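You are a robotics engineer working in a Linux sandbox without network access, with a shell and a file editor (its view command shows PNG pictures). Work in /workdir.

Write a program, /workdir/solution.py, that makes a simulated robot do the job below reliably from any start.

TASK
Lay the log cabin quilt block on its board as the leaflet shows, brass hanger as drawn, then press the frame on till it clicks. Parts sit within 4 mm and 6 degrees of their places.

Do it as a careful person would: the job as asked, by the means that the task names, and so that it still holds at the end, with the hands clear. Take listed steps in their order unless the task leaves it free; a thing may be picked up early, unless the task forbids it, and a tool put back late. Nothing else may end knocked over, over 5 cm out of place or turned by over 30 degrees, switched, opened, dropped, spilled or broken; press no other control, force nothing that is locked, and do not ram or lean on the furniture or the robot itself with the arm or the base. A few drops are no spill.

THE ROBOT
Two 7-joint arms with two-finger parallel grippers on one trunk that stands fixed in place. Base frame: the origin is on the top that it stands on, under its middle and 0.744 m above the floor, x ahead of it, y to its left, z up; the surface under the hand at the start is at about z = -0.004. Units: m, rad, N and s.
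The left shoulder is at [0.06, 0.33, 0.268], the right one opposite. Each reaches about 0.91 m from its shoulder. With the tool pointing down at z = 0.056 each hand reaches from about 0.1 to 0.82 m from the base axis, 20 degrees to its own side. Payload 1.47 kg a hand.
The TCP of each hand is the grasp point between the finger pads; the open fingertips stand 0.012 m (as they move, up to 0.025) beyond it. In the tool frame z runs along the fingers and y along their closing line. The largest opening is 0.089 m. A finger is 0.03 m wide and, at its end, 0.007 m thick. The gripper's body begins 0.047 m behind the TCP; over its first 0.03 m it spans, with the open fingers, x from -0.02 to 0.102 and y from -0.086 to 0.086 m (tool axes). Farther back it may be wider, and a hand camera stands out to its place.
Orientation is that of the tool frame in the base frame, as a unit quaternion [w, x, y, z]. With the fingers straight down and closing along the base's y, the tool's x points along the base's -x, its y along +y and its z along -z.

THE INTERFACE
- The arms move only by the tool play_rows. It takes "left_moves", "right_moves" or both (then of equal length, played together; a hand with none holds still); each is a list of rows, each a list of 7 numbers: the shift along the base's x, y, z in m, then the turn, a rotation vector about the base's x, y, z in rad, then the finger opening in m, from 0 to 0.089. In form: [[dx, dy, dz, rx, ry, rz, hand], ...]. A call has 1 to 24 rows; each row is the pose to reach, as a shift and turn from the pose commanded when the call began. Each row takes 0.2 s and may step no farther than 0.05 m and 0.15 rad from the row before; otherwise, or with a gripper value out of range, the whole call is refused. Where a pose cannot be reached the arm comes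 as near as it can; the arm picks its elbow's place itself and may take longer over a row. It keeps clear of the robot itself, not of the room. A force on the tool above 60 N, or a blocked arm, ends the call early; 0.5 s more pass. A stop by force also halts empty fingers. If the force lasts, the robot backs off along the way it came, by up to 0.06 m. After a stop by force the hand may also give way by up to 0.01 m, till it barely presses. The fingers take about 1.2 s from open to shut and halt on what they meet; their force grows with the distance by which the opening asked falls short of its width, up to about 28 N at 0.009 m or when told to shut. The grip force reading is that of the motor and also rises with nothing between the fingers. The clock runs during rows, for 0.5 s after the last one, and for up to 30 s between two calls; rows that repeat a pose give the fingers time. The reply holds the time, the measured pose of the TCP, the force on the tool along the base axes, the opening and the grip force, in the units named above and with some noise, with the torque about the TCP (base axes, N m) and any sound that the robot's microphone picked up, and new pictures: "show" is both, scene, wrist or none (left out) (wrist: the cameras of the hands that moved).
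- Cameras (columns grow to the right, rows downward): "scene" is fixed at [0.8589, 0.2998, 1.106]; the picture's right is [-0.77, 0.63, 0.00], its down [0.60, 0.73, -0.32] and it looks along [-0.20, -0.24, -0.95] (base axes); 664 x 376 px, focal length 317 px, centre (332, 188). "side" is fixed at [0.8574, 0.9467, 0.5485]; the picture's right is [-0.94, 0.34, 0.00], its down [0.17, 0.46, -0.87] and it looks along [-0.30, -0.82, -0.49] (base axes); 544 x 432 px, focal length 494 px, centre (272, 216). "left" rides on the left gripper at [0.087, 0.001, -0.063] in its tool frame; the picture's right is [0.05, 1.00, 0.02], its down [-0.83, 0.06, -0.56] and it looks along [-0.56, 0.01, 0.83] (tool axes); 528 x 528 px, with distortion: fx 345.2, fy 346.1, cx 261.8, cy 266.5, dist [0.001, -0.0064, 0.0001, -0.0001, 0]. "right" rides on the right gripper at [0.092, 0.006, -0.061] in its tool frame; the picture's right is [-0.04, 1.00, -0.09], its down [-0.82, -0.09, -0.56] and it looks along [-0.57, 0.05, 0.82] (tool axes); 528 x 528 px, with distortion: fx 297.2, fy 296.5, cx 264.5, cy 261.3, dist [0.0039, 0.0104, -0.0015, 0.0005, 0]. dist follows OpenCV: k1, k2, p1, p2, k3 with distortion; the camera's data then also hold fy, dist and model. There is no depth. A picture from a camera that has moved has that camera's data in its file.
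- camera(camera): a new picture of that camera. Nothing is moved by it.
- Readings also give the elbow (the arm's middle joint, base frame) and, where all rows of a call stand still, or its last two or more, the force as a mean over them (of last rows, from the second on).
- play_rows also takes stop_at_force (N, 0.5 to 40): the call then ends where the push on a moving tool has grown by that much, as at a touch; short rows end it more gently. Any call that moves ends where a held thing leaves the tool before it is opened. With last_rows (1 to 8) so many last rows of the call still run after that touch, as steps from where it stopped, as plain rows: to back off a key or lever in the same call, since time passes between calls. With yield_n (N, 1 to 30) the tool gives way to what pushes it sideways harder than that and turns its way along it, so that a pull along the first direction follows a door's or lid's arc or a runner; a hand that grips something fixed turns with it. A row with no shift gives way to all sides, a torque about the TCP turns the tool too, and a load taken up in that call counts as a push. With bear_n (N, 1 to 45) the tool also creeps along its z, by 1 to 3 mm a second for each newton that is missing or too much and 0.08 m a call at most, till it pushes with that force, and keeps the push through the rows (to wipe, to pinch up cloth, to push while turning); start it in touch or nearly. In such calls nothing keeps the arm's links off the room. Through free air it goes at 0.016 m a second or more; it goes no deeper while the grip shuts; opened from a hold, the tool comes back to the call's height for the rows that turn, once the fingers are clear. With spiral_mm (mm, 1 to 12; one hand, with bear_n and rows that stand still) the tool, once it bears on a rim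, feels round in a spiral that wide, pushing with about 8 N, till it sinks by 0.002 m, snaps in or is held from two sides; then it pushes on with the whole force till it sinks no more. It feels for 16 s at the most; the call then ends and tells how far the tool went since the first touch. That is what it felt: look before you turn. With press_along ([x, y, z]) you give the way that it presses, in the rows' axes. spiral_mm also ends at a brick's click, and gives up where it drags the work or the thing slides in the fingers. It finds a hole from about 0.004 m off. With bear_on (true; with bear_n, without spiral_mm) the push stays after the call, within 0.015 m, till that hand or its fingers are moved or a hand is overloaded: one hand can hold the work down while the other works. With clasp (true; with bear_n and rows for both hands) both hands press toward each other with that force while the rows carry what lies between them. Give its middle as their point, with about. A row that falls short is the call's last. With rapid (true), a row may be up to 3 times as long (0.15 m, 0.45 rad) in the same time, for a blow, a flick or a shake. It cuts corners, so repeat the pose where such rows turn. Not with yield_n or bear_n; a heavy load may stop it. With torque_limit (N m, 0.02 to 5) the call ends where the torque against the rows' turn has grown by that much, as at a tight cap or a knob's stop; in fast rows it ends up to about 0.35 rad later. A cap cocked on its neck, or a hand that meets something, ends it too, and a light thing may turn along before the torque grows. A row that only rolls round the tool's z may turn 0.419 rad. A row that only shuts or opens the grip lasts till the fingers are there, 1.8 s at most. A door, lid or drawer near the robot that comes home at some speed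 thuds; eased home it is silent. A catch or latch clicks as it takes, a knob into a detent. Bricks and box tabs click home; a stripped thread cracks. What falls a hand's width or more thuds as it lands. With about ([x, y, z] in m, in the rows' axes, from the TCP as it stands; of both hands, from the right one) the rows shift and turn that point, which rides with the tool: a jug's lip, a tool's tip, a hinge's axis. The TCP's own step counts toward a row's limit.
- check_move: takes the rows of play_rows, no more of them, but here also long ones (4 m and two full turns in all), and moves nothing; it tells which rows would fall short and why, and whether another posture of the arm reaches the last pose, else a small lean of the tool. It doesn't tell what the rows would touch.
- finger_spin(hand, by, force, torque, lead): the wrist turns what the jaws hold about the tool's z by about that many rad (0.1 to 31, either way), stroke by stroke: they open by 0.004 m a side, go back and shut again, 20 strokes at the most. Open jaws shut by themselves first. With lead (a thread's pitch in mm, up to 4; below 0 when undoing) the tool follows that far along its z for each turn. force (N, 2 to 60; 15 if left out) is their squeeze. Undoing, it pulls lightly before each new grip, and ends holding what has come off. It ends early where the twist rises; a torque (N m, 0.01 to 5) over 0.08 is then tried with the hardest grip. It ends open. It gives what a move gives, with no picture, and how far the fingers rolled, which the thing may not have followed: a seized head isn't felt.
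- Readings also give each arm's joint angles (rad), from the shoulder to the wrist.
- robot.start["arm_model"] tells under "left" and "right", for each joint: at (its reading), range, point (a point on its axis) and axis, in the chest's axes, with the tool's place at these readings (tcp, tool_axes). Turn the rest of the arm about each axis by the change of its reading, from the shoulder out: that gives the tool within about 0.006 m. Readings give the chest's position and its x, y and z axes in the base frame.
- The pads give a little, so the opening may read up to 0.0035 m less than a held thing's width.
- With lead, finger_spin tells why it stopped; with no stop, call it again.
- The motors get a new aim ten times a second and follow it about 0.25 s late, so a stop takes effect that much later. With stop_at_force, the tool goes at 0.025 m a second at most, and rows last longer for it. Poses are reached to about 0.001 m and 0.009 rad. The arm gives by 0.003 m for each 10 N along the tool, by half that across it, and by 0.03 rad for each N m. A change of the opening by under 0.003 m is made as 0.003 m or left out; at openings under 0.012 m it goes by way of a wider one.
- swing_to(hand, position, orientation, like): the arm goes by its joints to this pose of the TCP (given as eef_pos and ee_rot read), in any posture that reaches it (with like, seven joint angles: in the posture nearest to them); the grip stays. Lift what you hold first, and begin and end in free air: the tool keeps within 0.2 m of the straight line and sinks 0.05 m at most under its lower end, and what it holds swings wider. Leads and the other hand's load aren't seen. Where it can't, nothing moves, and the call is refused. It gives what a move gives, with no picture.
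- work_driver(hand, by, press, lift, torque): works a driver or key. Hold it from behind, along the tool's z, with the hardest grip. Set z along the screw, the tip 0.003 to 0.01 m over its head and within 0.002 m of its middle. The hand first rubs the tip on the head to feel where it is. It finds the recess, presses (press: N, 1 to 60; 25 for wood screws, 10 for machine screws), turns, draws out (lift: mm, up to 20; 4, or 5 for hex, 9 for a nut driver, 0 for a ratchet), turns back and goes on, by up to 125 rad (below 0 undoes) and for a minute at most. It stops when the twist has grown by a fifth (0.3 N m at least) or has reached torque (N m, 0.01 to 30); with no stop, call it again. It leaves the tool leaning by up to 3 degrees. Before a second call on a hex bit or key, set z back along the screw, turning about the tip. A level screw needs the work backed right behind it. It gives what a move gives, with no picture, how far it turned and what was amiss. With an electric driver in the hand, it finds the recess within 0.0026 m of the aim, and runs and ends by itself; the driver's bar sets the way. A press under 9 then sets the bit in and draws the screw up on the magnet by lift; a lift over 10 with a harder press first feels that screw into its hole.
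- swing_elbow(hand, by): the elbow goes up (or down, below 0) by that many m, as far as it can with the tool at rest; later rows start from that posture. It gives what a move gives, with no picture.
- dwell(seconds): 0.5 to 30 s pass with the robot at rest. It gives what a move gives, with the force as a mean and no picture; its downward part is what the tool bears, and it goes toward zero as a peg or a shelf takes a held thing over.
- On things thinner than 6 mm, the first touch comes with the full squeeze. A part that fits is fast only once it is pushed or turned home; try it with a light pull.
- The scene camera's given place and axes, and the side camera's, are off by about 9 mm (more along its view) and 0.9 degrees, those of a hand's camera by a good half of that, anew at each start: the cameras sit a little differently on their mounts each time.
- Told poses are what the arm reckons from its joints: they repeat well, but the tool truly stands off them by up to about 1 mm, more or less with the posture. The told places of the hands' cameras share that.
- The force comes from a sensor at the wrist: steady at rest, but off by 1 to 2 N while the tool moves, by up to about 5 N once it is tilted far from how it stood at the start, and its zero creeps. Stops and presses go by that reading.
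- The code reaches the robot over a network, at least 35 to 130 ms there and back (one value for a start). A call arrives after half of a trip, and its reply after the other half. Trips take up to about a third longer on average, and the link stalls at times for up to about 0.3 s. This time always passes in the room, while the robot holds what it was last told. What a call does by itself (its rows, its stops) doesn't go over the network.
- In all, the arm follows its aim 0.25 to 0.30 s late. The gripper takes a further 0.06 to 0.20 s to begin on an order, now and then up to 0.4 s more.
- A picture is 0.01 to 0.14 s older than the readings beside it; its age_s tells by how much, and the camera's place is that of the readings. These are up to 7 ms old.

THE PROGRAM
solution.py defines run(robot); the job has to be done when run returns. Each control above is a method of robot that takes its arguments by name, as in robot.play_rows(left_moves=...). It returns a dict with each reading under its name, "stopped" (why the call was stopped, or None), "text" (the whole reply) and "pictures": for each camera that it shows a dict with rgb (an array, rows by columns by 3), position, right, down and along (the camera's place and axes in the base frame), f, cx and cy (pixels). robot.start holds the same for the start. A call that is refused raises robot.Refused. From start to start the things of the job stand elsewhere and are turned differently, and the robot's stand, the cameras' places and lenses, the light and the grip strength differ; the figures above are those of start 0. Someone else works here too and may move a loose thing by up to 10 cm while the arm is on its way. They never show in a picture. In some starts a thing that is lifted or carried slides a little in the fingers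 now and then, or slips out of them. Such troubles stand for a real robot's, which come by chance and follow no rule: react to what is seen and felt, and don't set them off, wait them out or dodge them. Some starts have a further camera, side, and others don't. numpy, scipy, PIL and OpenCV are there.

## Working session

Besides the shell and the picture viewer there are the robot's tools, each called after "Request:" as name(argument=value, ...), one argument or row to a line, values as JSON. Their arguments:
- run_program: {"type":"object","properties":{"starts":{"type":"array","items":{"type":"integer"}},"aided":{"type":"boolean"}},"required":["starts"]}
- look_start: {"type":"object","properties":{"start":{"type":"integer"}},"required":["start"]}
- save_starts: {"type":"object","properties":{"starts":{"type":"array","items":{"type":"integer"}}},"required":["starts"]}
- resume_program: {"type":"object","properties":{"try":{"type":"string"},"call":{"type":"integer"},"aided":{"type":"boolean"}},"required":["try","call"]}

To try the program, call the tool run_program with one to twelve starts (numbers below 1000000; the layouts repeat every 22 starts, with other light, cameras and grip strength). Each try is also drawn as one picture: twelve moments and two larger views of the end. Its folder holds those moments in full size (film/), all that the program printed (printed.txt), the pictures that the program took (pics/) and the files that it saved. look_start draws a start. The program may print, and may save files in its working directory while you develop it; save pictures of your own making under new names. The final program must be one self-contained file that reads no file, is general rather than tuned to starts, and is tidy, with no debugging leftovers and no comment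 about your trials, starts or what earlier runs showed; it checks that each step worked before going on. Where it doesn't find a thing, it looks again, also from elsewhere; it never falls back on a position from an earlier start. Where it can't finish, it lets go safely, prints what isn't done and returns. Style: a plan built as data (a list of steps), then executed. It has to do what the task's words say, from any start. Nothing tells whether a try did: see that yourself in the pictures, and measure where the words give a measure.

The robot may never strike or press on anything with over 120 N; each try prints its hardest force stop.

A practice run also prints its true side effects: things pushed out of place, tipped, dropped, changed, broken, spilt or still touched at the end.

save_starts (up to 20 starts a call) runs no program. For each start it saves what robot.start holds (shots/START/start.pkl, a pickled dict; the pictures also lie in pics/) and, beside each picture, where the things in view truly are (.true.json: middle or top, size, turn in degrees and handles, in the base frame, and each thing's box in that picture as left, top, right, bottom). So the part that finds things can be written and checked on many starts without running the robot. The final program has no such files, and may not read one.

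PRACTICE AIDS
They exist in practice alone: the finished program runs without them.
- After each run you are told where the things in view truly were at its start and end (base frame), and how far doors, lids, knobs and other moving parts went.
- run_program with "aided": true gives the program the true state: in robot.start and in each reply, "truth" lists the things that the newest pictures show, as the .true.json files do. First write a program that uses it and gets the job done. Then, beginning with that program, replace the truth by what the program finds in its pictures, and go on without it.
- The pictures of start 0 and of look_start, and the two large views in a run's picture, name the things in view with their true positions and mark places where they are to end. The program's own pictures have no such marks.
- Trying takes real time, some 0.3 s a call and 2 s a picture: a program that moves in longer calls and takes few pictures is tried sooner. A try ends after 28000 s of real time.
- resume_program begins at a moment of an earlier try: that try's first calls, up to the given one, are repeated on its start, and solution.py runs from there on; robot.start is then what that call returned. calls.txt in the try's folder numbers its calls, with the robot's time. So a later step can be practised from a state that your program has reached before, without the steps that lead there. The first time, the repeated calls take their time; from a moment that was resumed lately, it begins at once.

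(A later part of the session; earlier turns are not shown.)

```bash
cd /workdir && cat src/a_head.py src/b_view.py
```

```text
"""Lay the log cabin quilt block on its board and press the frame on."""
from collections import namedtuple
from dataclasses import dataclass, replace
from itertools import product

import cv2
import numpy as np
from scipy.ndimage import gaussian_filter1d
from scipy.optimize import least_squares
from scipy.spatial import Delaunay
from scipy.spatial.distance import cdist
from scipy.spatial.transform import Rotation

# Nominal sizes in m; the set's common scale is measured on the board.
CELL = 0.020
PLAY = 0.0004
THICK = 0.016
FLOOR, RIM_TOP = 0.012, 0.020
POCKET, RIM_OUT, PLATE = 0.0807, 0.0887, 0.100
WINDOW, BAR, FRAME_TOP = 0.076, 0.088, 0.0224
HANGER_AT, HANGER_RADII = (0.0, 0.111, 0.003), (0.013, 0.005)
TRAY_FLOOR = 0.0037

# The leaflet's block, in cells from the board's middle: x to the right, y toward the hanger.
# "out" points from a piece to the wall or neighbour that it lies against.
Piece = namedtuple("Piece", "colour length width x y out")
BOTTOM, LEFT, TOP, RIGHT, MIDDLE = (0, -1, 0), (-1, 0, 0), (0, 1, 0), (1, 0, 0), (0, 0, 0)
PIECES = [
    Piece("purple", 8, 1, 0.0, -3.5, BOTTOM),
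    Piece("purple", 7, 1, -3.5, 0.5, LEFT),
    Piece("yellow", 7, 1, 0.5, 3.5, TOP),
    Piece("yellow", 6, 1, 3.5, 0.0, RIGHT),
    Piece("blue", 6, 1, 0.0, -2.5, BOTTOM),
    Piece("blue", 5, 1, -2.5, 0.5, LEFT),
    Piece("pink", 5, 1, 0.5, 2.5, TOP),
    Piece("pink", 4, 1, 2.5, 0.0, RIGHT),
    Piece("teal", 4, 1, 0.0, -1.5, BOTTOM),
    Piece("teal", 3, 1, -1.5, 0.5, LEFT),
    Piece("cream", 3, 1, 0.5, 1.5, TOP),
    Piece("cream", 2, 1, 1.5, 0.0, RIGHT),
    Piece("red", 2, 2, 0.0, 0.0, MIDDLE),
]

# Each fabric's mean tint (see tint()), how far light and cameras spread it, and how its print varies it.
Fabric = namedtuple("Fabric", "tint spread print")
FABRICS = {
    "purple": Fabric((0.30, 0.44, 4.93), (0.07, 0.09, 0.20), (0.09, 0.16, 0.16)),
    "yellow": Fabric((0.20, -0.78, 5.01), (0.07, 0.15, 0.20), (0.11, 0.27, 0.08)),
    "blue": Fabric((-0.15, 0.31, 4.70), (0.08, 0.08, 0.20), (0.10, 0.18, 0.25)),
    "pink": Fabric((0.37, 0.07, 5.28), (0.08, 0.07, 0.18), (0.07, 0.03, 0.05)),
    "teal": Fabric((-0.58, -0.05, 4.91), (0.13, 0.07, 0.20), (0.24, 0.01, 0.17)),
    "cream": Fabric((0.08, -0.16, 5.33), (0.06, 0.07, 0.15), (0.03, 0.02, 0.08)),
    "red": Fabric((0.64, -0.11, 4.72), (0.10, 0.09, 0.18), (0.26, 0.06, 0.26)),
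}
WALNUT = (0.25, -0.22, 4.55)

X, Y, Z = np.eye(3)


# ---------------------------------------------------------------- geometry

def turned(rotvec):
    return Rotation.from_rotvec(rotvec).as_matrix()


def rotvec(matrix):
    return Rotation.from_matrix(matrix).as_rotvec()


def wrap(angle, period=2 * np.pi):
    return (angle + period / 2) % period - period / 2


def norm(vectors):
    return np.linalg.norm(vectors, axis=-1)


def unit(vectors):
    return vectors / np.maximum(norm(vectors), 1e-12)[..., None]


def heading(vector):
    return float(np.arctan2(vector[1], vector[0]))


def at_height(position, z):
    return np.array([position[0], position[1], z])


Pose = namedtuple("Pose", "position axes")
Box = namedtuple("Box", "centre axes half")
# Samples along convex edges: the point, the edge's direction and its two faces' normals.
Shape = namedtuple("Shape", "point along first second radius boxes")


def make_shape(edges, boxes):
    """Sample edges given as (middle, half length, first normal, second normal, rounding)."""
    rows = []
    for middle, half, first, second, radius in edges:
        along = np.cross(first, second)
        for offset in np.linspace(0.004 - half, half - 0.004, 4 + round(half / 0.006)):
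            rows.append((middle + offset * along, along, first, second, radius))
    return Shape(*map(np.array, zip(*rows)), boxes)


def ring_boxes(inner, outer, low, high):
    return [(n * (inner + outer) / 2 + Z * (low + high) / 2,
             abs(n) * (outer - inner) / 2 + abs(np.cross(n, Z)) * outer + Z * (high - low) / 2)
            for n in (X, Y, -X, -Y)]


def half_size(piece):
    return np.array([piece.length * CELL - PLAY, piece.width * CELL - PLAY, THICK]) / 2


def piece_shape(piece):
    """A piece, with the origin at its middle."""
    half = half_size(piece)
    pairs = [(up, n) for up in (Z, -Z) for n in (X, Y, -X, -Y)] + list(product((X, -X), (Y, -Y)))
    edges = [((a + b) * half, abs(np.cross(a, b)) @ half, a, b, 0.0015) for a, b in pairs]
    return make_shape(edges, [(np.zeros(3), half)])


def board_shape():
    """The board, with the origin at the middle of its underside."""
    rings = [(PLATE, FLOOR, 1, 0.0005), (RIM_OUT, RIM_TOP, 1, 0.0015), (POCKET, RIM_TOP, -1, 0.0015)]
    edges = [(n * half + Z * z, half, Z, sign * n, radius)
             for half, z, sign, radius in rings for n in (X, Y, -X, -Y)]
    plate = (Z * FLOOR / 2, np.array([PLATE, PLATE, FLOOR / 2]))
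    return make_shape(edges, [plate] + ring_boxes(POCKET, RIM_OUT, FLOOR, RIM_TOP))


def frame_shape():
    """The frame, with the origin at the middle of its underside."""
    rings = [(PLATE, FRAME_TOP, Z, 1), (WINDOW, FRAME_TOP, Z, -1), (PLATE, 0.0, -Z, 1)]
    edges = [(n * half + Z * z, half, up, sign * n, 0.0015)
             for half, z, up, sign in rings for n in (X, Y, -X, -Y)]
    return make_shape(edges, ring_boxes(WINDOW, PLATE, 0.0, FRAME_TOP))


SHAPES = {"board": board_shape(), "frame": frame_shape(), **{p: piece_shape(p) for p in PIECES}}


@dataclass(frozen=True)
class Body:
    """Where a thing (a piece, "board" or "frame") is."""
    thing: object
    position: np.ndarray
    axes: np.ndarray
    scale: float

    @property
    def shape(self):
        return SHAPES[self.thing]

    @property
    def yaw(self):
        return heading(self.axes[:, 0])

    def world(self, points):
        return self.position + self.scale * np.asarray(points) @ self.axes.T

    def local(self, points):
        return (np.asarray(points) - self.position) @ self.axes / self.scale

    def nudged(self, change):
        """Shifted, turned (both in its own axes) and rescaled by seven numbers."""
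        return Body(self.thing, self.position + self.axes @ change[:3],
                    self.axes @ turned(change[3:6]), self.scale * (1 + change[6]))

    def relative_to(self, pose):
        return replace(self, position=(self.position - pose.position) @ pose.axes, axes=pose.axes.T @ self.axes)

    def carried_by(self, pose):
        return replace(self, position=pose.position + pose.axes @ self.position, axes=pose.axes @ self.axes)

    def boxes(self, margin=0.0):
        return [Box(self.world(c), self.axes, self.scale * h + margin) for c, h in self.shape.boxes]


def hidden(eye, points, boxes):
    """Which points lie in or behind one of the boxes, seen from the eye."""
    result = np.zeros(points.shape[:-1], bool)
    for box in boxes:
        start = (eye - box.centre) @ box.axes
        ray = (points - eye) @ box.axes + 1e-12
        a, b = (-box.half - start) / ray, (box.half - start) / ray
        enter, leave = np.minimum(a, b).max(-1), np.maximum(a, b).min(-1)
        result |= (enter < leave) & (enter < 1) & (leave > 0)
    return result


# ---------------------------------------------------------------- pictures and edge fitting

class View:
    """A picture with its camera's pose, corrected by the mount's error (turn, then shift)."""

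    def __init__(self, picture, mount=np.zeros(6), screens=()):
        self.picture = picture
        self.image = picture["rgb"].astype(np.float32)
        self.screens = list(screens)
        self.remount(mount)

    def remount(self, mount):
        told = np.array([self.picture[key] for key in ("right", "down", "along")]).T
        told = turned(rotvec(told))
        self.eye = self.picture["position"] + told @ mount[3:]
        self.axes = told @ turned(mount[:3])

    def project(self, points):
        lens = self.picture
        seen = (points - self.eye) @ self.axes
        depth = np.maximum(seen[..., 2], 0.2 * norm(seen) + 1e-6)
        x, y = seen[..., 0] / depth, seen[..., 1] / depth
        k1, k2, p1, p2, k3 = lens.get("dist", np.zeros(5))
        r2 = x * x + y * y
        gain = 1 + r2 * (k1 + np.minimum(r2, 2) * (k2 + np.minimum(r2, 2) * k3))
        u = x * gain + 2 * p1 * x * y + p2 * (r2 + 2 * x * x)
        v = y * gain + 2 * p2 * x * y + p1 * (r2 + 2 * y * y)
        return np.stack([lens["f"] * u + lens["cx"], lens.get("fy", lens["f"]) * v + lens["cy"]], -1)

    def inside(self, pixels, margin=1):
        size = np.array(self.image.shape[1::-1])
        return ((pixels >= margin) & (pixels <= size - 1 - margin)).all(-1)

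    def sees(self, points, screens=(), margin=1):
        shown = self.inside(self.project(points), margin)
        return shown & ~hidden(self.eye, points, [*self.screens, *screens])

    def sample(self, pixels, image=None):
        image = self.image if image is None else image
        grid = pixels.astype(np.float32).reshape(len(pixels), -1, 2)
        values = cv2.remap(image, grid, None, cv2.INTER_LINEAR, borderMode=cv2.BORDER_REPLICATE)
        return values.reshape(*pixels.shape[:-1], -1)


Outline = namedtuple("Outline", "point along normal kind")
TOP_EDGE, CREASE, FLANK_EDGE = range(3)
Marks = namedtuple("Marks", "point normal pixel rows outline")
PALE = np.array([0.2, 0.3, 0.5], np.float32)

# How freely refine() may shift, turn and rescale a body.
ANYHOW = (0.01, 0.01, 0.01, 0.02, 0.02, 0.03, 0)
LYING = (0.005, 0.005, 0.003, 0, 0, 0.05, 0)
LEVEL = (0.005, 0.005, 0, 0, 0, 0.03, 0)
IN_GRIP = (0.002, 0.001, 0.0005, 0, 0.01, 0.005, 0)


def outline(view, body, screens=()):
    """The edge samples of a body that the view shows, with their normals in the picture."""
    shape = body.shape
    sight = body.local(view.eye) - shape.point
    a, b = (sight * shape.first).sum(1), (sight * shape.second).sum(1)
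    slant = np.arctan2(b, a)
    crease = (a > 0) & (b > 0)
    round_by = np.where(crease, np.minimum(slant, 0.6), np.where(a > 0, -slant, np.pi - slant))
    point = shape.point + shape.radius[:, None] * (
        shape.first * (np.sin(round_by) - 1)[:, None] + shape.second * (np.cos(round_by) - 1)[:, None])
    keep = ((a > 0) | (b > 0)) & view.sees(body.world(point), [*screens, *body.boxes(-0.0015)], 4)
    point, along = point[keep], shape.along[keep]
    inward = -np.where((a > 0)[:, None], shape.second, shape.first)[keep]
    here, ahead, within = (view.project(body.world(point + 0.001 * step)) for step in (0, along, inward))
    normal = unit((ahead - here)[:, ::-1] * [1, -1])
    normal *= np.sign((normal * (within - here)).sum(1))[:, None]
    kind = np.where(crease, CREASE, np.where((a > 0) & (shape.first[:, 2] > 0), TOP_EDGE, FLANK_EDGE))
    return Outline(point, along, normal, kind[keep])


def tint(rgb):
    """Redness, blueness and brightness, on a log scale."""
    return np.log(rgb + 15) @ np.array([[1, 0, 1 / 3], [-1, -1, 1 / 3], [0, 1, 1 / 3]], np.float32)


def tint_misfit(piece, tints):
    fabric = FABRICS[piece.colour]
    return norm((tints - fabric.tint) / fabric.spread)


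def top_grid(half, margin):
    """Points over a box's top and a margin round it."""
    return np.array(list(product(*(np.arange(-h - margin, h + margin, 0.0015) for h in half[:2]), half[2:])))


def top_pixels(view, body, margin=0.002):
    """Pixels over a body's top, as far as the view shows it."""
    points = body.world(np.concatenate([centre + top_grid(half, -margin) for centre, half in body.shape.boxes]))
    shown = view.sees(points)
    return view.project(points[shown] if shown.sum() > 8 else points)


def top_tints(view, body):
    return tint(view.sample(top_pixels(view, body)))


def edge_layers(view, body, blur):
    """For each kind of edge, an image that rises across it toward the body's inside."""
    image = cv2.GaussianBlur(view.image, (0, 0), blur)
    if body.thing == "board":
        return np.dstack([np.log(image @ PALE + 15) / 0.08] * 3)
    tints = tint(image)
    top = top_tints(view, body)
    if body.thing != "frame":
        top = top[np.argsort(tint_misfit(body.thing, top))[:2 * len(top) // 3]]
    apart = tints - np.median(top, 0)
    layers = np.dstack([-norm(apart * [1, 1, 0.5]), -0.4 * tints[..., 2], -norm(apart[..., :2])]) / 0.15
    dot = 2 * round(0.004 * view.picture["f"] / norm(body.position - view.eye)) + 1
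    filled = cv2.morphologyEx(layers.astype(np.float32), cv2.MORPH_CLOSE,
                              cv2.getStructuringElement(cv2.MORPH_ELLIPSE, (dot, dot)))
    return filled * np.float32([1, -1, 1])


def search(view, body, shift, turn, grow=0.0, steps=7, screens=(), plane=np.eye(3)):
    """The shift, turn and scale that best lay the body's outline on the picture's edges.

    It shifts along the plane's first two axes and turns about its third."""
    edge = outline(view, body, screens)
    if len(edge.point) < 6:
        return body
    arms = body.world(edge.point) - body.position
    blur = max(0.7, 0.5 * shift / steps * view.picture["f"] / norm(body.position - view.eye))
    layers = edge_layers(view, body, blur)
    span = np.linspace(-shift, shift, 2 * steps + 1)
    shifts = np.array(list(product(span, span, [0]))) @ plane.T
    lever = norm(arms).max() * steps / shift / 1.5
    best = (-np.inf, body)
    for angle, gain in product(*(np.linspace(-r, r, 2 * int(np.ceil(r * lever)) + 1) for r in (turn, grow))):
        spin = turned(plane[:, 2] * angle)
        pixels = view.project(body.position + shifts[:, None] + (1 + gain) * arms @ spin.T)
        step = view.sample(pixels + blur * edge.normal, layers) - view.sample(pixels - blur * edge.normal, layers)
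        scores = np.tanh(step[:, np.arange(len(arms)), edge.kind]).sum(1)
        k = scores.argmax()
        if scores[k] > best[0]:
            best = scores[k], Body(body.thing, body.position + shifts[k], spin @ body.axes, body.scale * (1 + gain))
    return best[1]


def find_marks(view, body, reach, screens=()):
    """For each outline sample, the picture's edge within so many pixels of it."""
    edge = outline(view, body, screens)
    if not len(edge.point):
        return Marks(edge.point, edge.normal, edge.normal, edge.kind, edge)
    run = np.linspace(-0.003, 0.003, 7)[None, :, None] * edge.along[:, None]
    pixels = view.project(body.world(edge.point[:, None] + run))
    offsets = np.arange(-reach - 2, reach + 2.01, 0.25)
    profile = view.sample(pixels[:, :, None] + offsets[:, None] * edge.normal[:, None, None]).mean(1)
    slope = 4 * gaussian_filter1d(profile, 2.5, axis=1, order=1)[:, 8:-8]
    by_light = (edge.kind == CREASE) | (body.thing == "board")
    strength = np.where(by_light[:, None], slope @ PALE, norm(slope))
    peaks = np.pad((strength[:, 1:-1] >= np.maximum(strength[:, :-2], strength[:, 2:])) * strength[:, 1:-1],
                   ((0, 0), (1, 1)))
    # A print has edges too, so a silhouette is the outermost of the strong ones.
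    k = np.where(by_light, peaks.argmax(1), (peaks > 0.5 * peaks.max(1, keepdims=True)).argmax(1))
    rows = np.flatnonzero(peaks.max(1) > 2)
    before, peak, after = (strength[rows, k[rows] + d] for d in (-1, 0, 1))
    at = offsets[8 + k[rows]] + 0.125 * (after - before) / (2 * peak - before - after + 1e-6)
    normal = edge.normal[rows]
    return Marks(edge.point[rows], normal, pixels[rows, 3] + at[:, None] * normal, rows, edge)


def misses(view, body, marks):
    return ((view.project(body.world(marks.point)) - marks.pixel) * marks.normal).sum(1)


def softened(pixels):
    """Residuals whose squares grow only slowly for outliers."""
    return np.sign(pixels) * np.sqrt(np.log1p((pixels / 0.5) ** 2))


def refine(view, body, freedom, reaches=(3, 2), screens=()):
    """Fit a body to the picture's edges; freedom is the expected spread of its seven numbers.

    Returns the body and the share of its outline that lies on edges (lengthwise or crosswise, the lesser)."""
    free = np.flatnonzero(freedom)
    spread = np.eye(7)[:, free] * np.asarray(freedom)[free]
    change = np.zeros(len(free))
    for reach in reaches:
        marks = find_marks(view, body.nudged(spread @ change), reach, screens)
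        if len(marks.point) < 5:
            return body, 0.0
        change = least_squares(
            lambda c: np.r_[softened(misses(view, body.nudged(spread @ c), marks)), c], change).x
    body = body.nudged(spread @ change)
    runs = abs(marks.outline.along[:, :2])
    hits = runs[marks.rows[abs(misses(view, body, marks)) < 1.3]]
    return body, float(min((hits.sum(0) + 0.1) / (runs.sum(0) + 0.1)))


def slip(before, after, body):
    """By how many pixels a held body's print has moved between two views of its hand's camera."""
    old, new = (cv2.GaussianBlur(tints, (0, 0), 1.5) - cv2.GaussianBlur(tints, (0, 0), 3.5)
                for tints in (tint(before.image), tint(after.image)))
    pixels, shifts = top_pixels(before, body, 0.004), np.array(list(product(range(-4, 5), range(-20, 21))))
    pattern, found = before.sample(pixels, old), after.sample(pixels + shifts[:, None], new)
    match = unit(found.reshape(len(shifts), -1)) @ unit((pattern - pattern.mean(0)).ravel())
    print("     slip", shifts[match.argmax()], match.max().round(2), match[len(match) // 2].round(2))  # DEV
    return norm(shifts[match >= match.max() - 0.05]).min()


def calibrate(views, boards, height):
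    """The error of a camera's mount and the board's place, from its fits in several views."""
    marks = [find_marks(view, board, 2) for view, board in zip(views, boards)]
    start = Body("board", at_height(boards[0].position, height), turned(Z * boards[0].yaw), boards[0].scale)
    quarters = [turned(Z * (board.yaw - start.yaw - wrap(board.yaw - start.yaw, np.pi / 2))) for board in boards]
    marks = [m._replace(point=m.point @ quarter.T) for m, quarter in zip(marks, quarters)]

    def board_of(numbers):
        return start.nudged(np.r_[numbers[6:8], 0, 0, 0, numbers[8:]])

    def errors(numbers):
        for view in views:
            view.remount(numbers[:6])
        return np.concatenate([misses(view, board_of(numbers), m) for view, m in zip(views, marks)])

    rough = least_squares(lambda n: np.r_[errors(n), n / 0.02], np.zeros(10), x_scale=0.01).x
    fine = least_squares(lambda n: np.r_[softened(errors(n)), n / 0.02], rough, x_scale=0.01).x
    return fine[:6], board_of(fine), float(np.median(abs(errors(fine))))
```

```bash
cd /workdir && cat src/c_spot.py src/d_arm.py
```

```text
# ---------------------------------------------------------------- spotting things

def plan_grid(centre, half, step, yaw=0.0):
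    """A level square grid of points; columns run along the yaw."""
    span = np.arange(-half, half + step / 2, step)
    axes = turned(Z * yaw)
    return centre + span[None, :, None] * axes[:, 0] + span[:, None, None] * axes[:, 1]


def spot_square(view, thing, centre, half, scale=1.0):
    """The likeliest place of the empty board or the frame around a point on its support, with a score."""
    step = 0.004

    def sides(image, away, width, other=None):
        """Means along the four sides of a square round each point."""
        bands = cv2.blur(image, (width, 35)), cv2.blur(image if other is None else other, (35, width))
        return np.array([np.roll(band, sign * round(away * scale / step), axis)
                         for band, axis in zip(bands, (1, 0)) for sign in (1, -1)])

    def as_board(plan):
        """Thin lines on all four sides of a plain middle of the same shade."""
        light = plan[..., 2] + 0.2 * (plan[..., 1] - plan[..., 0])
        slope_y, slope_x = np.clip(np.gradient(light), -0.1, 0.1)
        lines = sides(abs(cv2.blur(slope_x, (1, 15))), RIM_OUT, 9, abs(cv2.blur(slope_y, (15, 1))))
        shade = cv2.blur(light, (25, 25)) - sides(light, RIM_OUT, 3)
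        clutter = cv2.blur(np.hypot(slope_x, slope_y), (25, 25))
        return 20 * (np.exp(np.log(lines + 1e-4).mean(0)) - clutter) - 3 * np.maximum(abs(shade) - 0.15, 0).mean(0)

    def as_frame(plan):
        """Four like bars of dark wood that stand out both ways."""
        bars = sides(plan, BAR, 3)
        contrast = np.minimum([norm(bars - sides(plan, BAR + d, 3)) for d in (-0.02, 0.02)], 0.5)
        unlike = norm(bars - bars.mean(0)).max(0) + np.maximum(norm((bars.mean(0) - WALNUT) * [1, 1, 0.5]) - 0.15, 0)
        return 2 * (contrast.mean((0, 1)) + contrast.min((0, 1)) - unlike)

    tints = tint(cv2.GaussianBlur(view.image, (0, 0), 0.7))
    best = (-np.inf, None)
    for yaw in np.arange(0, np.pi / 2, np.pi / 48):
        grid = plan_grid(centre + Z * RIM_TOP, half + 0.13, step, yaw)
        pixels = view.project(grid)
        scores = (as_frame if thing == "frame" else as_board)(view.sample(pixels, tints))
        scores[(abs(grid - centre)[..., :2].max(-1) > half) | ~view.inside(pixels, 30)] = -np.inf
        k = np.unravel_index(scores.argmax(), scores.shape)
        if scores[k] > best[0]:
            best = float(scores[k]), Body(thing, grid[k] - Z * RIM_TOP, turned(Z * yaw), scale)
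    return best


def hanger_evidence(view, board):
    """How plainly the view shows a ring at the hanger's place."""
    rays = np.array([turned(Z * angle)[:, 1] for angle in np.linspace(-2, 2, 21)])
    centres = HANGER_AT + np.array(list(product(*[np.linspace(-0.002, 0.002, 5)] * 2, [0])))[:, None]
    steps = []
    for radius in HANGER_RADII:
        within, without = (tint(view.sample(view.project(board.world(centres + (radius + d) * rays))))
                           for d in (-0.0015, 0.0015))
        steps.append(np.percentile(norm(within - without), 30, axis=1))
    return float(np.min(steps, 0).max() * view.sees(board.world(HANGER_AT)))


def turned_to_hanger(views, board):
    """The board with its y toward the hanger; None if the views leave that in doubt."""
    boards = [replace(board, axes=board.axes @ turned(Z * k * np.pi / 2)) for k in range(4)]
    evidence = [np.mean([hanger_evidence(view, b) for view in views]) for b in boards]
    print("hanger", np.array(evidence))  # DEV
    return boards[np.argmax(evidence)] if max(evidence) > 1.5 * sorted(evidence)[2] + 0.02 else None


def print_misfit(piece, deviations):
    return norm(np.log((deviations + 0.02) / np.add(FABRICS[piece.colour].print, 0.02))) / 0.25


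def clearness(view, body):
    """How clearly the piece's fabric lies at this place and ends at its outline, up to 1."""
    half = half_size(body.thing)
    grid = top_grid(half, 0.03)
    tints = tint(view.sample(view.project(body.world(grid))))
    shown = view.sees(body.world(grid))

    def covered(longer, wider):
        box = Box(body.position, body.axes, body.scale * half + [longer, wider, 0])
        return hidden(view.eye, 2 * body.world(grid) - view.eye, [box])

    top = shown & (abs(grid[:, :2]) < half[:2] - 0.0015).all(1)
    around = shown & ~covered(0.002, 0.002)
    inner = [top & (sign * grid[:, k] > half[k] - 0.009) for k in (0, 1) for sign in (1, -1)]
    outer = [around & covered(*grown) & (sign * grid[:, k] > 0)
             for k, grown in enumerate([(0.009, -0.002), (-0.002, 0.008)]) for sign in (1, -1)]
    if min(part.sum() for part in inner + outer) < 8:
        return 0.0

    def likeness(part):
        own, other = (np.exp(-cdist(tints[part], tints[pool][::pool.sum() // 300 + 1], "sqeuclidean",
                                    w=[400, 400, 200])).mean(1) + 1e-5 for pool in (top, np.any(outer, 0)))
        return np.mean(own / (own + other))

    misfit = np.hypot(tint_misfit(body.thing, tints[top].mean(0)), print_misfit(body.thing, tints[top].std(0)))
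    return float(min(map(likeness, inner)) - max(map(likeness, outer)) - 0.2 * max(misfit - 3.5, 0))


def pin_down(view, guess):
    """A piece's clearness and place from a rough guess, or else from one beside that."""
    turn, fits = 1.2 * guess.thing.width / guess.thing.length ** 1.5, []
    for aside in (0, 0.008, -0.008):
        rough = search(view, replace(guess, position=guess.world(Y * aside)), 0.012, turn, steps=8)
        body = refine(view, rough, LYING)[0]
        fits.append((clearness(view, body), body))
        if fits[-1][0] > 0.7:
            break
    return max(fits, key=lambda fit: fit[0])


class Overhead:
    """A view redrawn from above, round a point at the height of the pieces' tops."""
    STEP = 0.002

    def __init__(self, view, centre, half):
        self.view, self.centre, self.half = view, centre, half
        fine = plan_grid(centre, half, self.STEP / 2)
        self.grid = fine[::2, ::2]
        colours = view.sample(view.project(fine))
        self.sharp, self.soft, self.broad = (tint(cv2.GaussianBlur(colours, (0, 0), blur)[::2, ::2])
                                             for blur in (0.7, 3.0, 4.5))
        self.plain = tint(cv2.medianBlur(colours.astype(np.uint8), 13)[::2, ::2].astype(np.float32))
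        self.printed = np.sqrt(abs(cv2.blur((self.sharp - self.plain) ** 2, (11, 11))))
        self.shown = view.sees(self.grid)

    def sample(self, layer, points):
        return self.view.sample((points - self.grid[0, 0, :2]) / self.STEP, layer)

    def guesses(self, piece, scale, count=4):
        """Rough places where a bar of the piece's size and colour stands out."""
        pattern = np.array(FABRICS[piece.colour].print)
        likely = self.shown & (tint_misfit(piece, self.broad) < 4.5) & (self.printed > 0.25 * pattern).all(-1)
        likely[::2, ::2] = likely[1::2, 1::2] = False
        tops = self.grid[likely][np.argsort(tint_misfit(piece, self.broad[likely]))[:4000]]
        if not len(tops):
            return
        long, wide, high = half_size(piece) * scale
        cells = np.linspace(0.007 - long, long - 0.007, piece.length + 2)
        rows = np.linspace(0.005 - wide, wide - 0.005, piece.width + 2)
        sides = [[(x, s * wide, 0, s) for x in cells] for s in (1, -1)]
        sides += [[(s * long, y, s, 0) for y in rows] for s in (1, -1)]
        rim = np.concatenate(sides)
        splits = np.cumsum([len(side) for side in sides])[:-1]
        sight = self.view.eye - tops
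        flank = sight[:, :2] * 2 * high / (sight[:, 2:] + 2 * high)
        yaws = np.arange(0, np.pi / piece.width, np.pi / (12 + 4 * piece.length))
        scores = []
        for yaw in yaws:
            spin = turned(Z * yaw)[:2, :2]
            border, out = tops[:, None, :2] + rim[:, :2] @ spin.T, rim[:, 2:] @ spin.T
            inner = self.sample(self.soft, border - 0.007 * out)
            outer = self.sample(self.plain, border + 0.005 * out + flank[:, None] * (flank @ out.T > 0)[..., None])
            mean = inner.mean(1, keepdims=True)
            stands_out = norm((outer - mean) * [1, 1, 0.6])
            strays = np.maximum(norm((inner - mean) * [1, 1, 0.6]) - 0.7 * norm(pattern), 0)
            edge = (stands_out - strays) / (stands_out + strays + 0.12)
            by_side = np.array([part.mean(1) for part in np.split(edge, splits, 1)])
            misfit = np.hypot(tint_misfit(piece, mean[:, 0]),
                              print_misfit(piece, self.sample(self.sharp, border - 0.007 * out).std(1)))
            scores.append(by_side.mean(0) + 0.5 * by_side.min(0) - 0.015 * misfit ** 2)
        best_yaw, best = yaws[np.argmax(scores, 0)], np.max(scores, 0)
        for _ in range(count):
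            k = best.argmax()
            if best[k] > 0.1:
                yield Body(piece, tops[k] - Z * high, turned(Z * best_yaw[k]), scale)
                best[(abs((tops - tops[k]) @ turned(Z * best_yaw[k])) < [long, wide + 0.005, 1]).all(1)] = 0

    def spot(self, thing, scale):
        """The likely places of a piece or the frame, as (clearness, body)."""
        if thing == "frame":
            score, body = spot_square(self.view, thing, self.centre - Z * THICK * scale, self.half, scale)
            if score < 0.2:
                return []
            body, share = refine(self.view, search(self.view, body, 0.012, 0.05), LYING)
            print("     square", round(score, 2), round(share, 2), body.position)  # DEV
            return [(np.sqrt(min(score, 1.0) * share), body)]
        return [pin_down(self.view, body) for body in self.guesses(thing, scale)]

# ---------------------------------------------------------------- the arms

OPEN = 0.089
PAD_THICK, PAD_WIDE = 0.007, 0.030
# A finger's thickness from so far behind its tip.
FINGER_PROFILE = [(0.0, PAD_THICK), (0.011, 0.014), (0.05, 0.022), (0.057, 0.035), (0.064, 0.06)]
# With the tool pointing down: the wrist's place from the TCP, and its longest way from the shoulder.
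WRIST_BACK, WRIST_UP, WRIST_REACH = 0.076, 0.247, 0.645
NEAREST = 0.155
HIGH = 0.38
TOUCH, FIRM = 3.0, 10.0


class Trouble(Exception):
    """Something didn't go as planned; the step may be tried again."""


def tip_length(opening):
    """How far the fingertips stand beyond the TCP."""
    return float(np.interp(opening, [0, 0.02, 0.04, 0.06, OPEN], [0.0243, 0.025, 0.0237, 0.021, 0.0119]))


def pointing_down(position, yaw):
    return Pose(np.asarray(position, float), turned(Z * yaw) @ np.diag([1.0, -1.0, -1.0]))


def distance(a, b):
    """Between two poses, with a turn counted by how far it moves a strip's end."""
    return np.hypot(norm(a.position - b.position), 0.07 * norm(rotvec(a.axes @ b.axes.T)))


def nearest_on(path, tool):
    between = [Pose(a.position + t * (b.position - a.position), turned(t * rotvec(b.axes @ a.axes.T)) @ a.axes)
               for a, b in zip(path, path[1:]) for t in np.linspace(0, 1, 21)]
    return min(between, key=lambda pose: distance(pose, tool))


class Arm:
    """One arm, with its hand camera."""

    def __init__(self, robot, side):
        self.robot, self.side = robot, side
        self.reply = robot.start
        self.model = robot.start["arm_model"][side]
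        self.chest = np.array(robot.start["chest position"])
        self.shoulder = self.chest + self.model["point"][0]
        self.aim = self.pose
        self.opening = OPEN
        self.mount = np.zeros(6)
        self.clicked = False
        self.parked = False
        self.held = None

    def note(self, reply):
        self.reply = reply
        self.clicked |= any(sound in str(reply.get("heard")) for sound in ("click", "snap"))

    def read(self, name):
        return np.array(self.reply[f"{self.side}_{name}"])

    @property
    def pose(self):
        return Pose(self.read("eef_pos"), Rotation.from_quat(np.roll(self.read("ee_rot"), -1)).as_matrix())

    @property
    def gap(self):
        return float(self.read("finger_gap"))

    @property
    def load(self):
        """Where the held thing is."""
        return self.held.carried_by(self.pose)

    @property
    def yaw(self):
        return heading(self.aim.axes[:, 0])

    def bearing(self, position):
        return heading(position - self.shoulder)

    def radius(self, position):
        return norm((position - self.shoulder)[..., :2])

    def polar(self, radius, bearing, z):
        return at_height(self.shoulder + radius * turned(Z * bearing)[:, 0], z)

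    def twist(self, position, yaw):
        """The last joint's angle for a tool that points down."""
        return wrap(yaw - self.bearing(position))

    def farthest(self, z):
        return WRIST_BACK + np.sqrt(WRIST_REACH ** 2 - (z + WRIST_UP - self.shoulder[2]) ** 2)

    def stretch(self, tool):
        """The wrist's way from the shoulder at a pose of the tool, as a share of its longest."""
        return norm(tool.position - tool.axes @ [WRIST_BACK, 0, WRIST_UP] - self.shoulder) / WRIST_REACH

    def spare_reach(self, position):
        """How far a place on the table lies within the reach of the upright tool."""
        return np.minimum(self.radius(position) - NEAREST, self.farthest(0.08) - self.radius(position))

    def within_reach(self, position):
        radius = np.clip(self.radius(position), NEAREST + 0.08, self.farthest(position[2]) - 0.025)
        return self.polar(radius, self.bearing(position), position[2])

    def easy_yaw(self, position, yaw, period=np.pi):
        """Of the yaws that serve equally, the one that turns the camera away from the robot."""
        ahead = 0.7 * self.bearing(position)
        return ahead + wrap(yaw - ahead, period)

    def tips_at(self, position, yaw, opening):
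        """The pose with the fingertips at a place: upright, or leaning as far as the reach demands."""
        excess = self.radius(position) - np.clip(self.radius(position), NEAREST + 0.025, self.farthest(0.08) - 0.028)
        lean = -np.arcsin(np.clip(excess / WRIST_UP, -0.5, 0.5))
        axes = turned(lean * turned(Z * self.bearing(position))[:, 1]) @ pointing_down(position, yaw).axes
        return Pose(position - tip_length(opening) * axes[:, 2], axes)

    def holding_at(self, goal):
        """The tool's pose that puts the held thing at a goal."""
        axes = goal.axes @ self.held.axes.T
        return Pose(goal.position - axes @ self.held.position, axes)

    def tip_corners(self):
        tool = self.pose
        corners = product((PAD_WIDE / 2, -PAD_WIDE / 2), np.array([1, -1]) * (self.gap / 2 + PAD_THICK))
        return tool.position + np.array([(x, y, tip_length(self.gap)) for x, y in corners]) @ tool.axes.T

    def tool_pose(self, angles):
        """Forward kinematics."""
        axes, origin = np.eye(3), self.chest
        for angle, at, point, axis in zip(angles, *(self.model[k] for k in ("at", "point", "axis"))):
            spin = turned(np.multiply(axis, angle - at))
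            axes, origin = axes @ spin, origin + axes @ (point - spin @ point)
        return Pose(origin + axes @ self.model["tcp"], axes @ np.transpose(self.model["tool_axes"]))

    def swing(self, goal, tucked=False):
        """Go by the joints to a pose, with the elbow up.

        Tucked, the first joint doesn't turn outward, which would bring its housing forward over the table."""
        def error(angles):
            tool = self.tool_pose(angles)
            return np.r_[tool.position - goal.position, rotvec(tool.axes @ goal.axes.T) / 3, angles[2] / 50]

        bearings = self.bearing(self.aim.position), self.bearing(goal.position)
        if np.ptp(bearings) > 1.5:
            self.swing(pointing_down(self.polar(0.45, np.mean(bearings), HIGH), np.mean(bearings)), tucked=True)
        low, high = np.transpose(self.model["range"])
        if tucked:
            low[0] = 0.0
        like = least_squares(error, [0.1, 0.3, 0, 1.8, 0, 1.2, 0], bounds=(low, high)).x
        self.reply = self.robot.swing_to(
            hand=self.side, position=goal.position.tolist(), like=like.tolist(),
            orientation=np.roll(Rotation.from_matrix(goal.axes).as_quat(), 1).tolist())
        self.aim, self.parked = goal, False
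        if self.reply["stopped"] or not self.arrived(within=0.015):
            self.aim = self.pose
            raise Trouble(f"the {self.side} arm didn't finish its swing")

    def arrived(self, within=0.004):
        return distance(self.pose, self.aim) < within

    def path(self, start, goal, pace):
        """Poses from start to goal, in an arc round the shoulder and within the last joint's range."""
        def unfolded(pose):
            yaw = heading(pose.axes[:, 0])
            lean = rotvec(pointing_down(pose.position, yaw).axes.T @ pose.axes)
            return np.r_[self.radius(pose.position), self.bearing(pose.position), pose.position[2],
                         self.bearing(pose.position) + self.twist(pose.position, yaw), lean]

        a, b = unfolded(start), unfolded(goal)
        d = b - a
        count = max(norm(d[:3] * [1, max(a[0], b[0]), 1]) / pace, (abs(d[3]) + norm(d[4:])) / 0.14, 1)
        poses = []
        for state in np.linspace(a, b, int(np.ceil(count)) + 1)[1:]:
            upright = pointing_down(self.polar(*state[:3]), state[3])
            poses.append(Pose(upright.position, upright.axes @ turned(state[4:])))
        return poses

    def move(self, *goals, opening=None, pace=0.045, rest=0, **options):
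        """Go through the goals and rest for some rows. Returns whether a touch ended the move."""
        if opening is not None:
            self.opening = float(opening)
        poses = [self.aim]
        for goal in goals:
            poses += self.path(poses[-1], goal, pace)
        poses = poses[1:] + poses[-1:] * rest
        while poses:
            batch, poses = poses[:22], poses[22:]
            rows = [np.r_[p.position - self.aim.position, rotvec(p.axes @ self.aim.axes.T), self.opening].tolist()
                    for p in batch]
            self.note(self.robot.play_rows(**{f"{self.side}_moves": rows}, **options))
            stopped = self.reply["stopped"]
            if stopped and "as was asked" in stopped:
                self.aim = nearest_on([self.aim, *batch], self.pose)
                return True
            self.aim = batch[-1]
            if stopped or "out of reach" in self.reply["text"] or not self.arrived():
                self.aim = self.pose
                raise Trouble(f"the {self.side} arm didn't arrive ({stopped or 'it fell short'})")
        return False

    def shift(self, by, **options):
        return self.move(Pose(self.aim.position + by, self.aim.axes), **options)

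    def lift(self, z, **options):
        """Straight up to at least this height."""
        if self.aim.position[2] < z - 0.001:
            self.shift(Z * (z - self.aim.position[2]), **options)

    def lower(self, by):
        """Slowly down. Returns whether it touched something."""
        return self.shift(-Z * by, pace=0.004, stop_at_force=TOUCH)

    def push(self, by):
        """Slowly, giving up where that takes more than a firm push."""
        self.shift(by, pace=0.001, stop_at_force=FIRM)

    def back_off(self):
        """Up and out of touch, from wherever a press or a stop has left the tool."""
        rows = [[0, 0, z, 0, 0, 0, self.opening] for z in (0.015, 0.03, 0.045, 0.045, 0.045)]
        self.note(self.robot.play_rows(**{f"{self.side}_moves": rows}))
        self.aim = self.pose

    def set_fingers(self, opening):
        if opening != self.opening:
            self.move(self.aim, opening=opening, rest=2)

    def rise(self):
        """Up to above everything on the table."""
        if self.aim.position[2] < HIGH - 0.005:
            self.lift(0.07)
            self.move(*(pointing_down(self.within_reach(at_height(self.aim.position, z)), self.yaw)
                        for z in np.linspace(self.aim.position[2], HIGH, 3)[1:]))

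    def park(self):
        if not self.parked:
            bearing = np.sign(self.shoulder[1])
            self.rise()
            self.swing(pointing_down(self.polar(0.45, bearing, HIGH), bearing / 2), tucked=True)
            self.parked = True

    def travel(self, goal, **options):
        """Go to a pose with an empty hand; if the way is long, over everything on the table."""
        if norm((goal.position - self.aim.position)[:2]) > 0.16 or self.aim.position[2] > HIGH - 0.005:
            self.rise()
            self.swing(Pose(self.within_reach(at_height(goal.position, HIGH)), goal.axes))
        self.move(goal, **options)

    def hover(self, position, yaw, opening):
        """Bring the fingertips to a place from above."""
        goal = self.tips_at(position, yaw, opening)
        if norm((goal.position - self.aim.position)[:2]) > 0.005:
            self.lift(goal.position[2] + 0.03)
            self.travel(Pose(goal.position + Z * 0.03, goal.axes))
            self.set_fingers(opening)
        self.move(goal)
        self.set_fingers(opening)

    def feel_top(self, position, yaw, spread, opening=0.0):
        """The height of what lies at a place, by touch; None if nothing is met."""
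        self.hover(position + Z * spread, yaw, opening)
        return self.tip_corners()[:, 2].min() if self.lower(2 * spread) else None

    def drag(self, *shifts):
        """Press lightly on what the fingertips touch, and slide it along."""
        for by in -Z * 0.002, *shifts:
            self.push(by)
        self.shift(Z * 0.02)

    def finger_boxes(self, margin=0.001):
        tool, boxes = self.pose, []
        for side, (begin, thick) in product((1, -1), FINGER_PROFILE):
            centre = [0, side * (self.gap + thick) / 2, tip_length(self.gap) - (begin + 0.075) / 2]
            half = np.array([PAD_WIDE, thick, 0.075 - begin]) / 2 + margin
            boxes.append(Box(tool.position + tool.axes @ centre, tool.axes, half))
        return boxes

    def look(self):
        picture = self.robot.camera(camera=self.side)["pictures"][self.side]
        return View(picture, self.mount, self.finger_boxes())

    def look_at(self, point, yaw, height, slant=0.45, aside=0.0):
        """A picture of a point from a camera so high above it."""
        goal = pointing_down(point, yaw)
        place = point + goal.axes @ [slant * height - 0.09, aside, 0.062 - height]
        self.lift(min(place[2], point[2] + 0.08))
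        self.travel(Pose(self.within_reach(place), goal.axes), opening=OPEN, rest=2)
        return self.look()

    def sweep(self, bearings):
        """Pictures of the table from high above, at these bearings toward the arm's own side."""
        self.rise()
        views = []
        for bearing in np.sign(self.shoulder[1]) * bearings:
            upright = pointing_down(self.polar(0.52, bearing, HIGH), bearing)
            self.swing(Pose(upright.position, upright.axes @ turned(Y * 0.35)), tucked=True)
            self.move(self.aim, opening=OPEN, rest=2)
            views.append(self.look())
        return views
```

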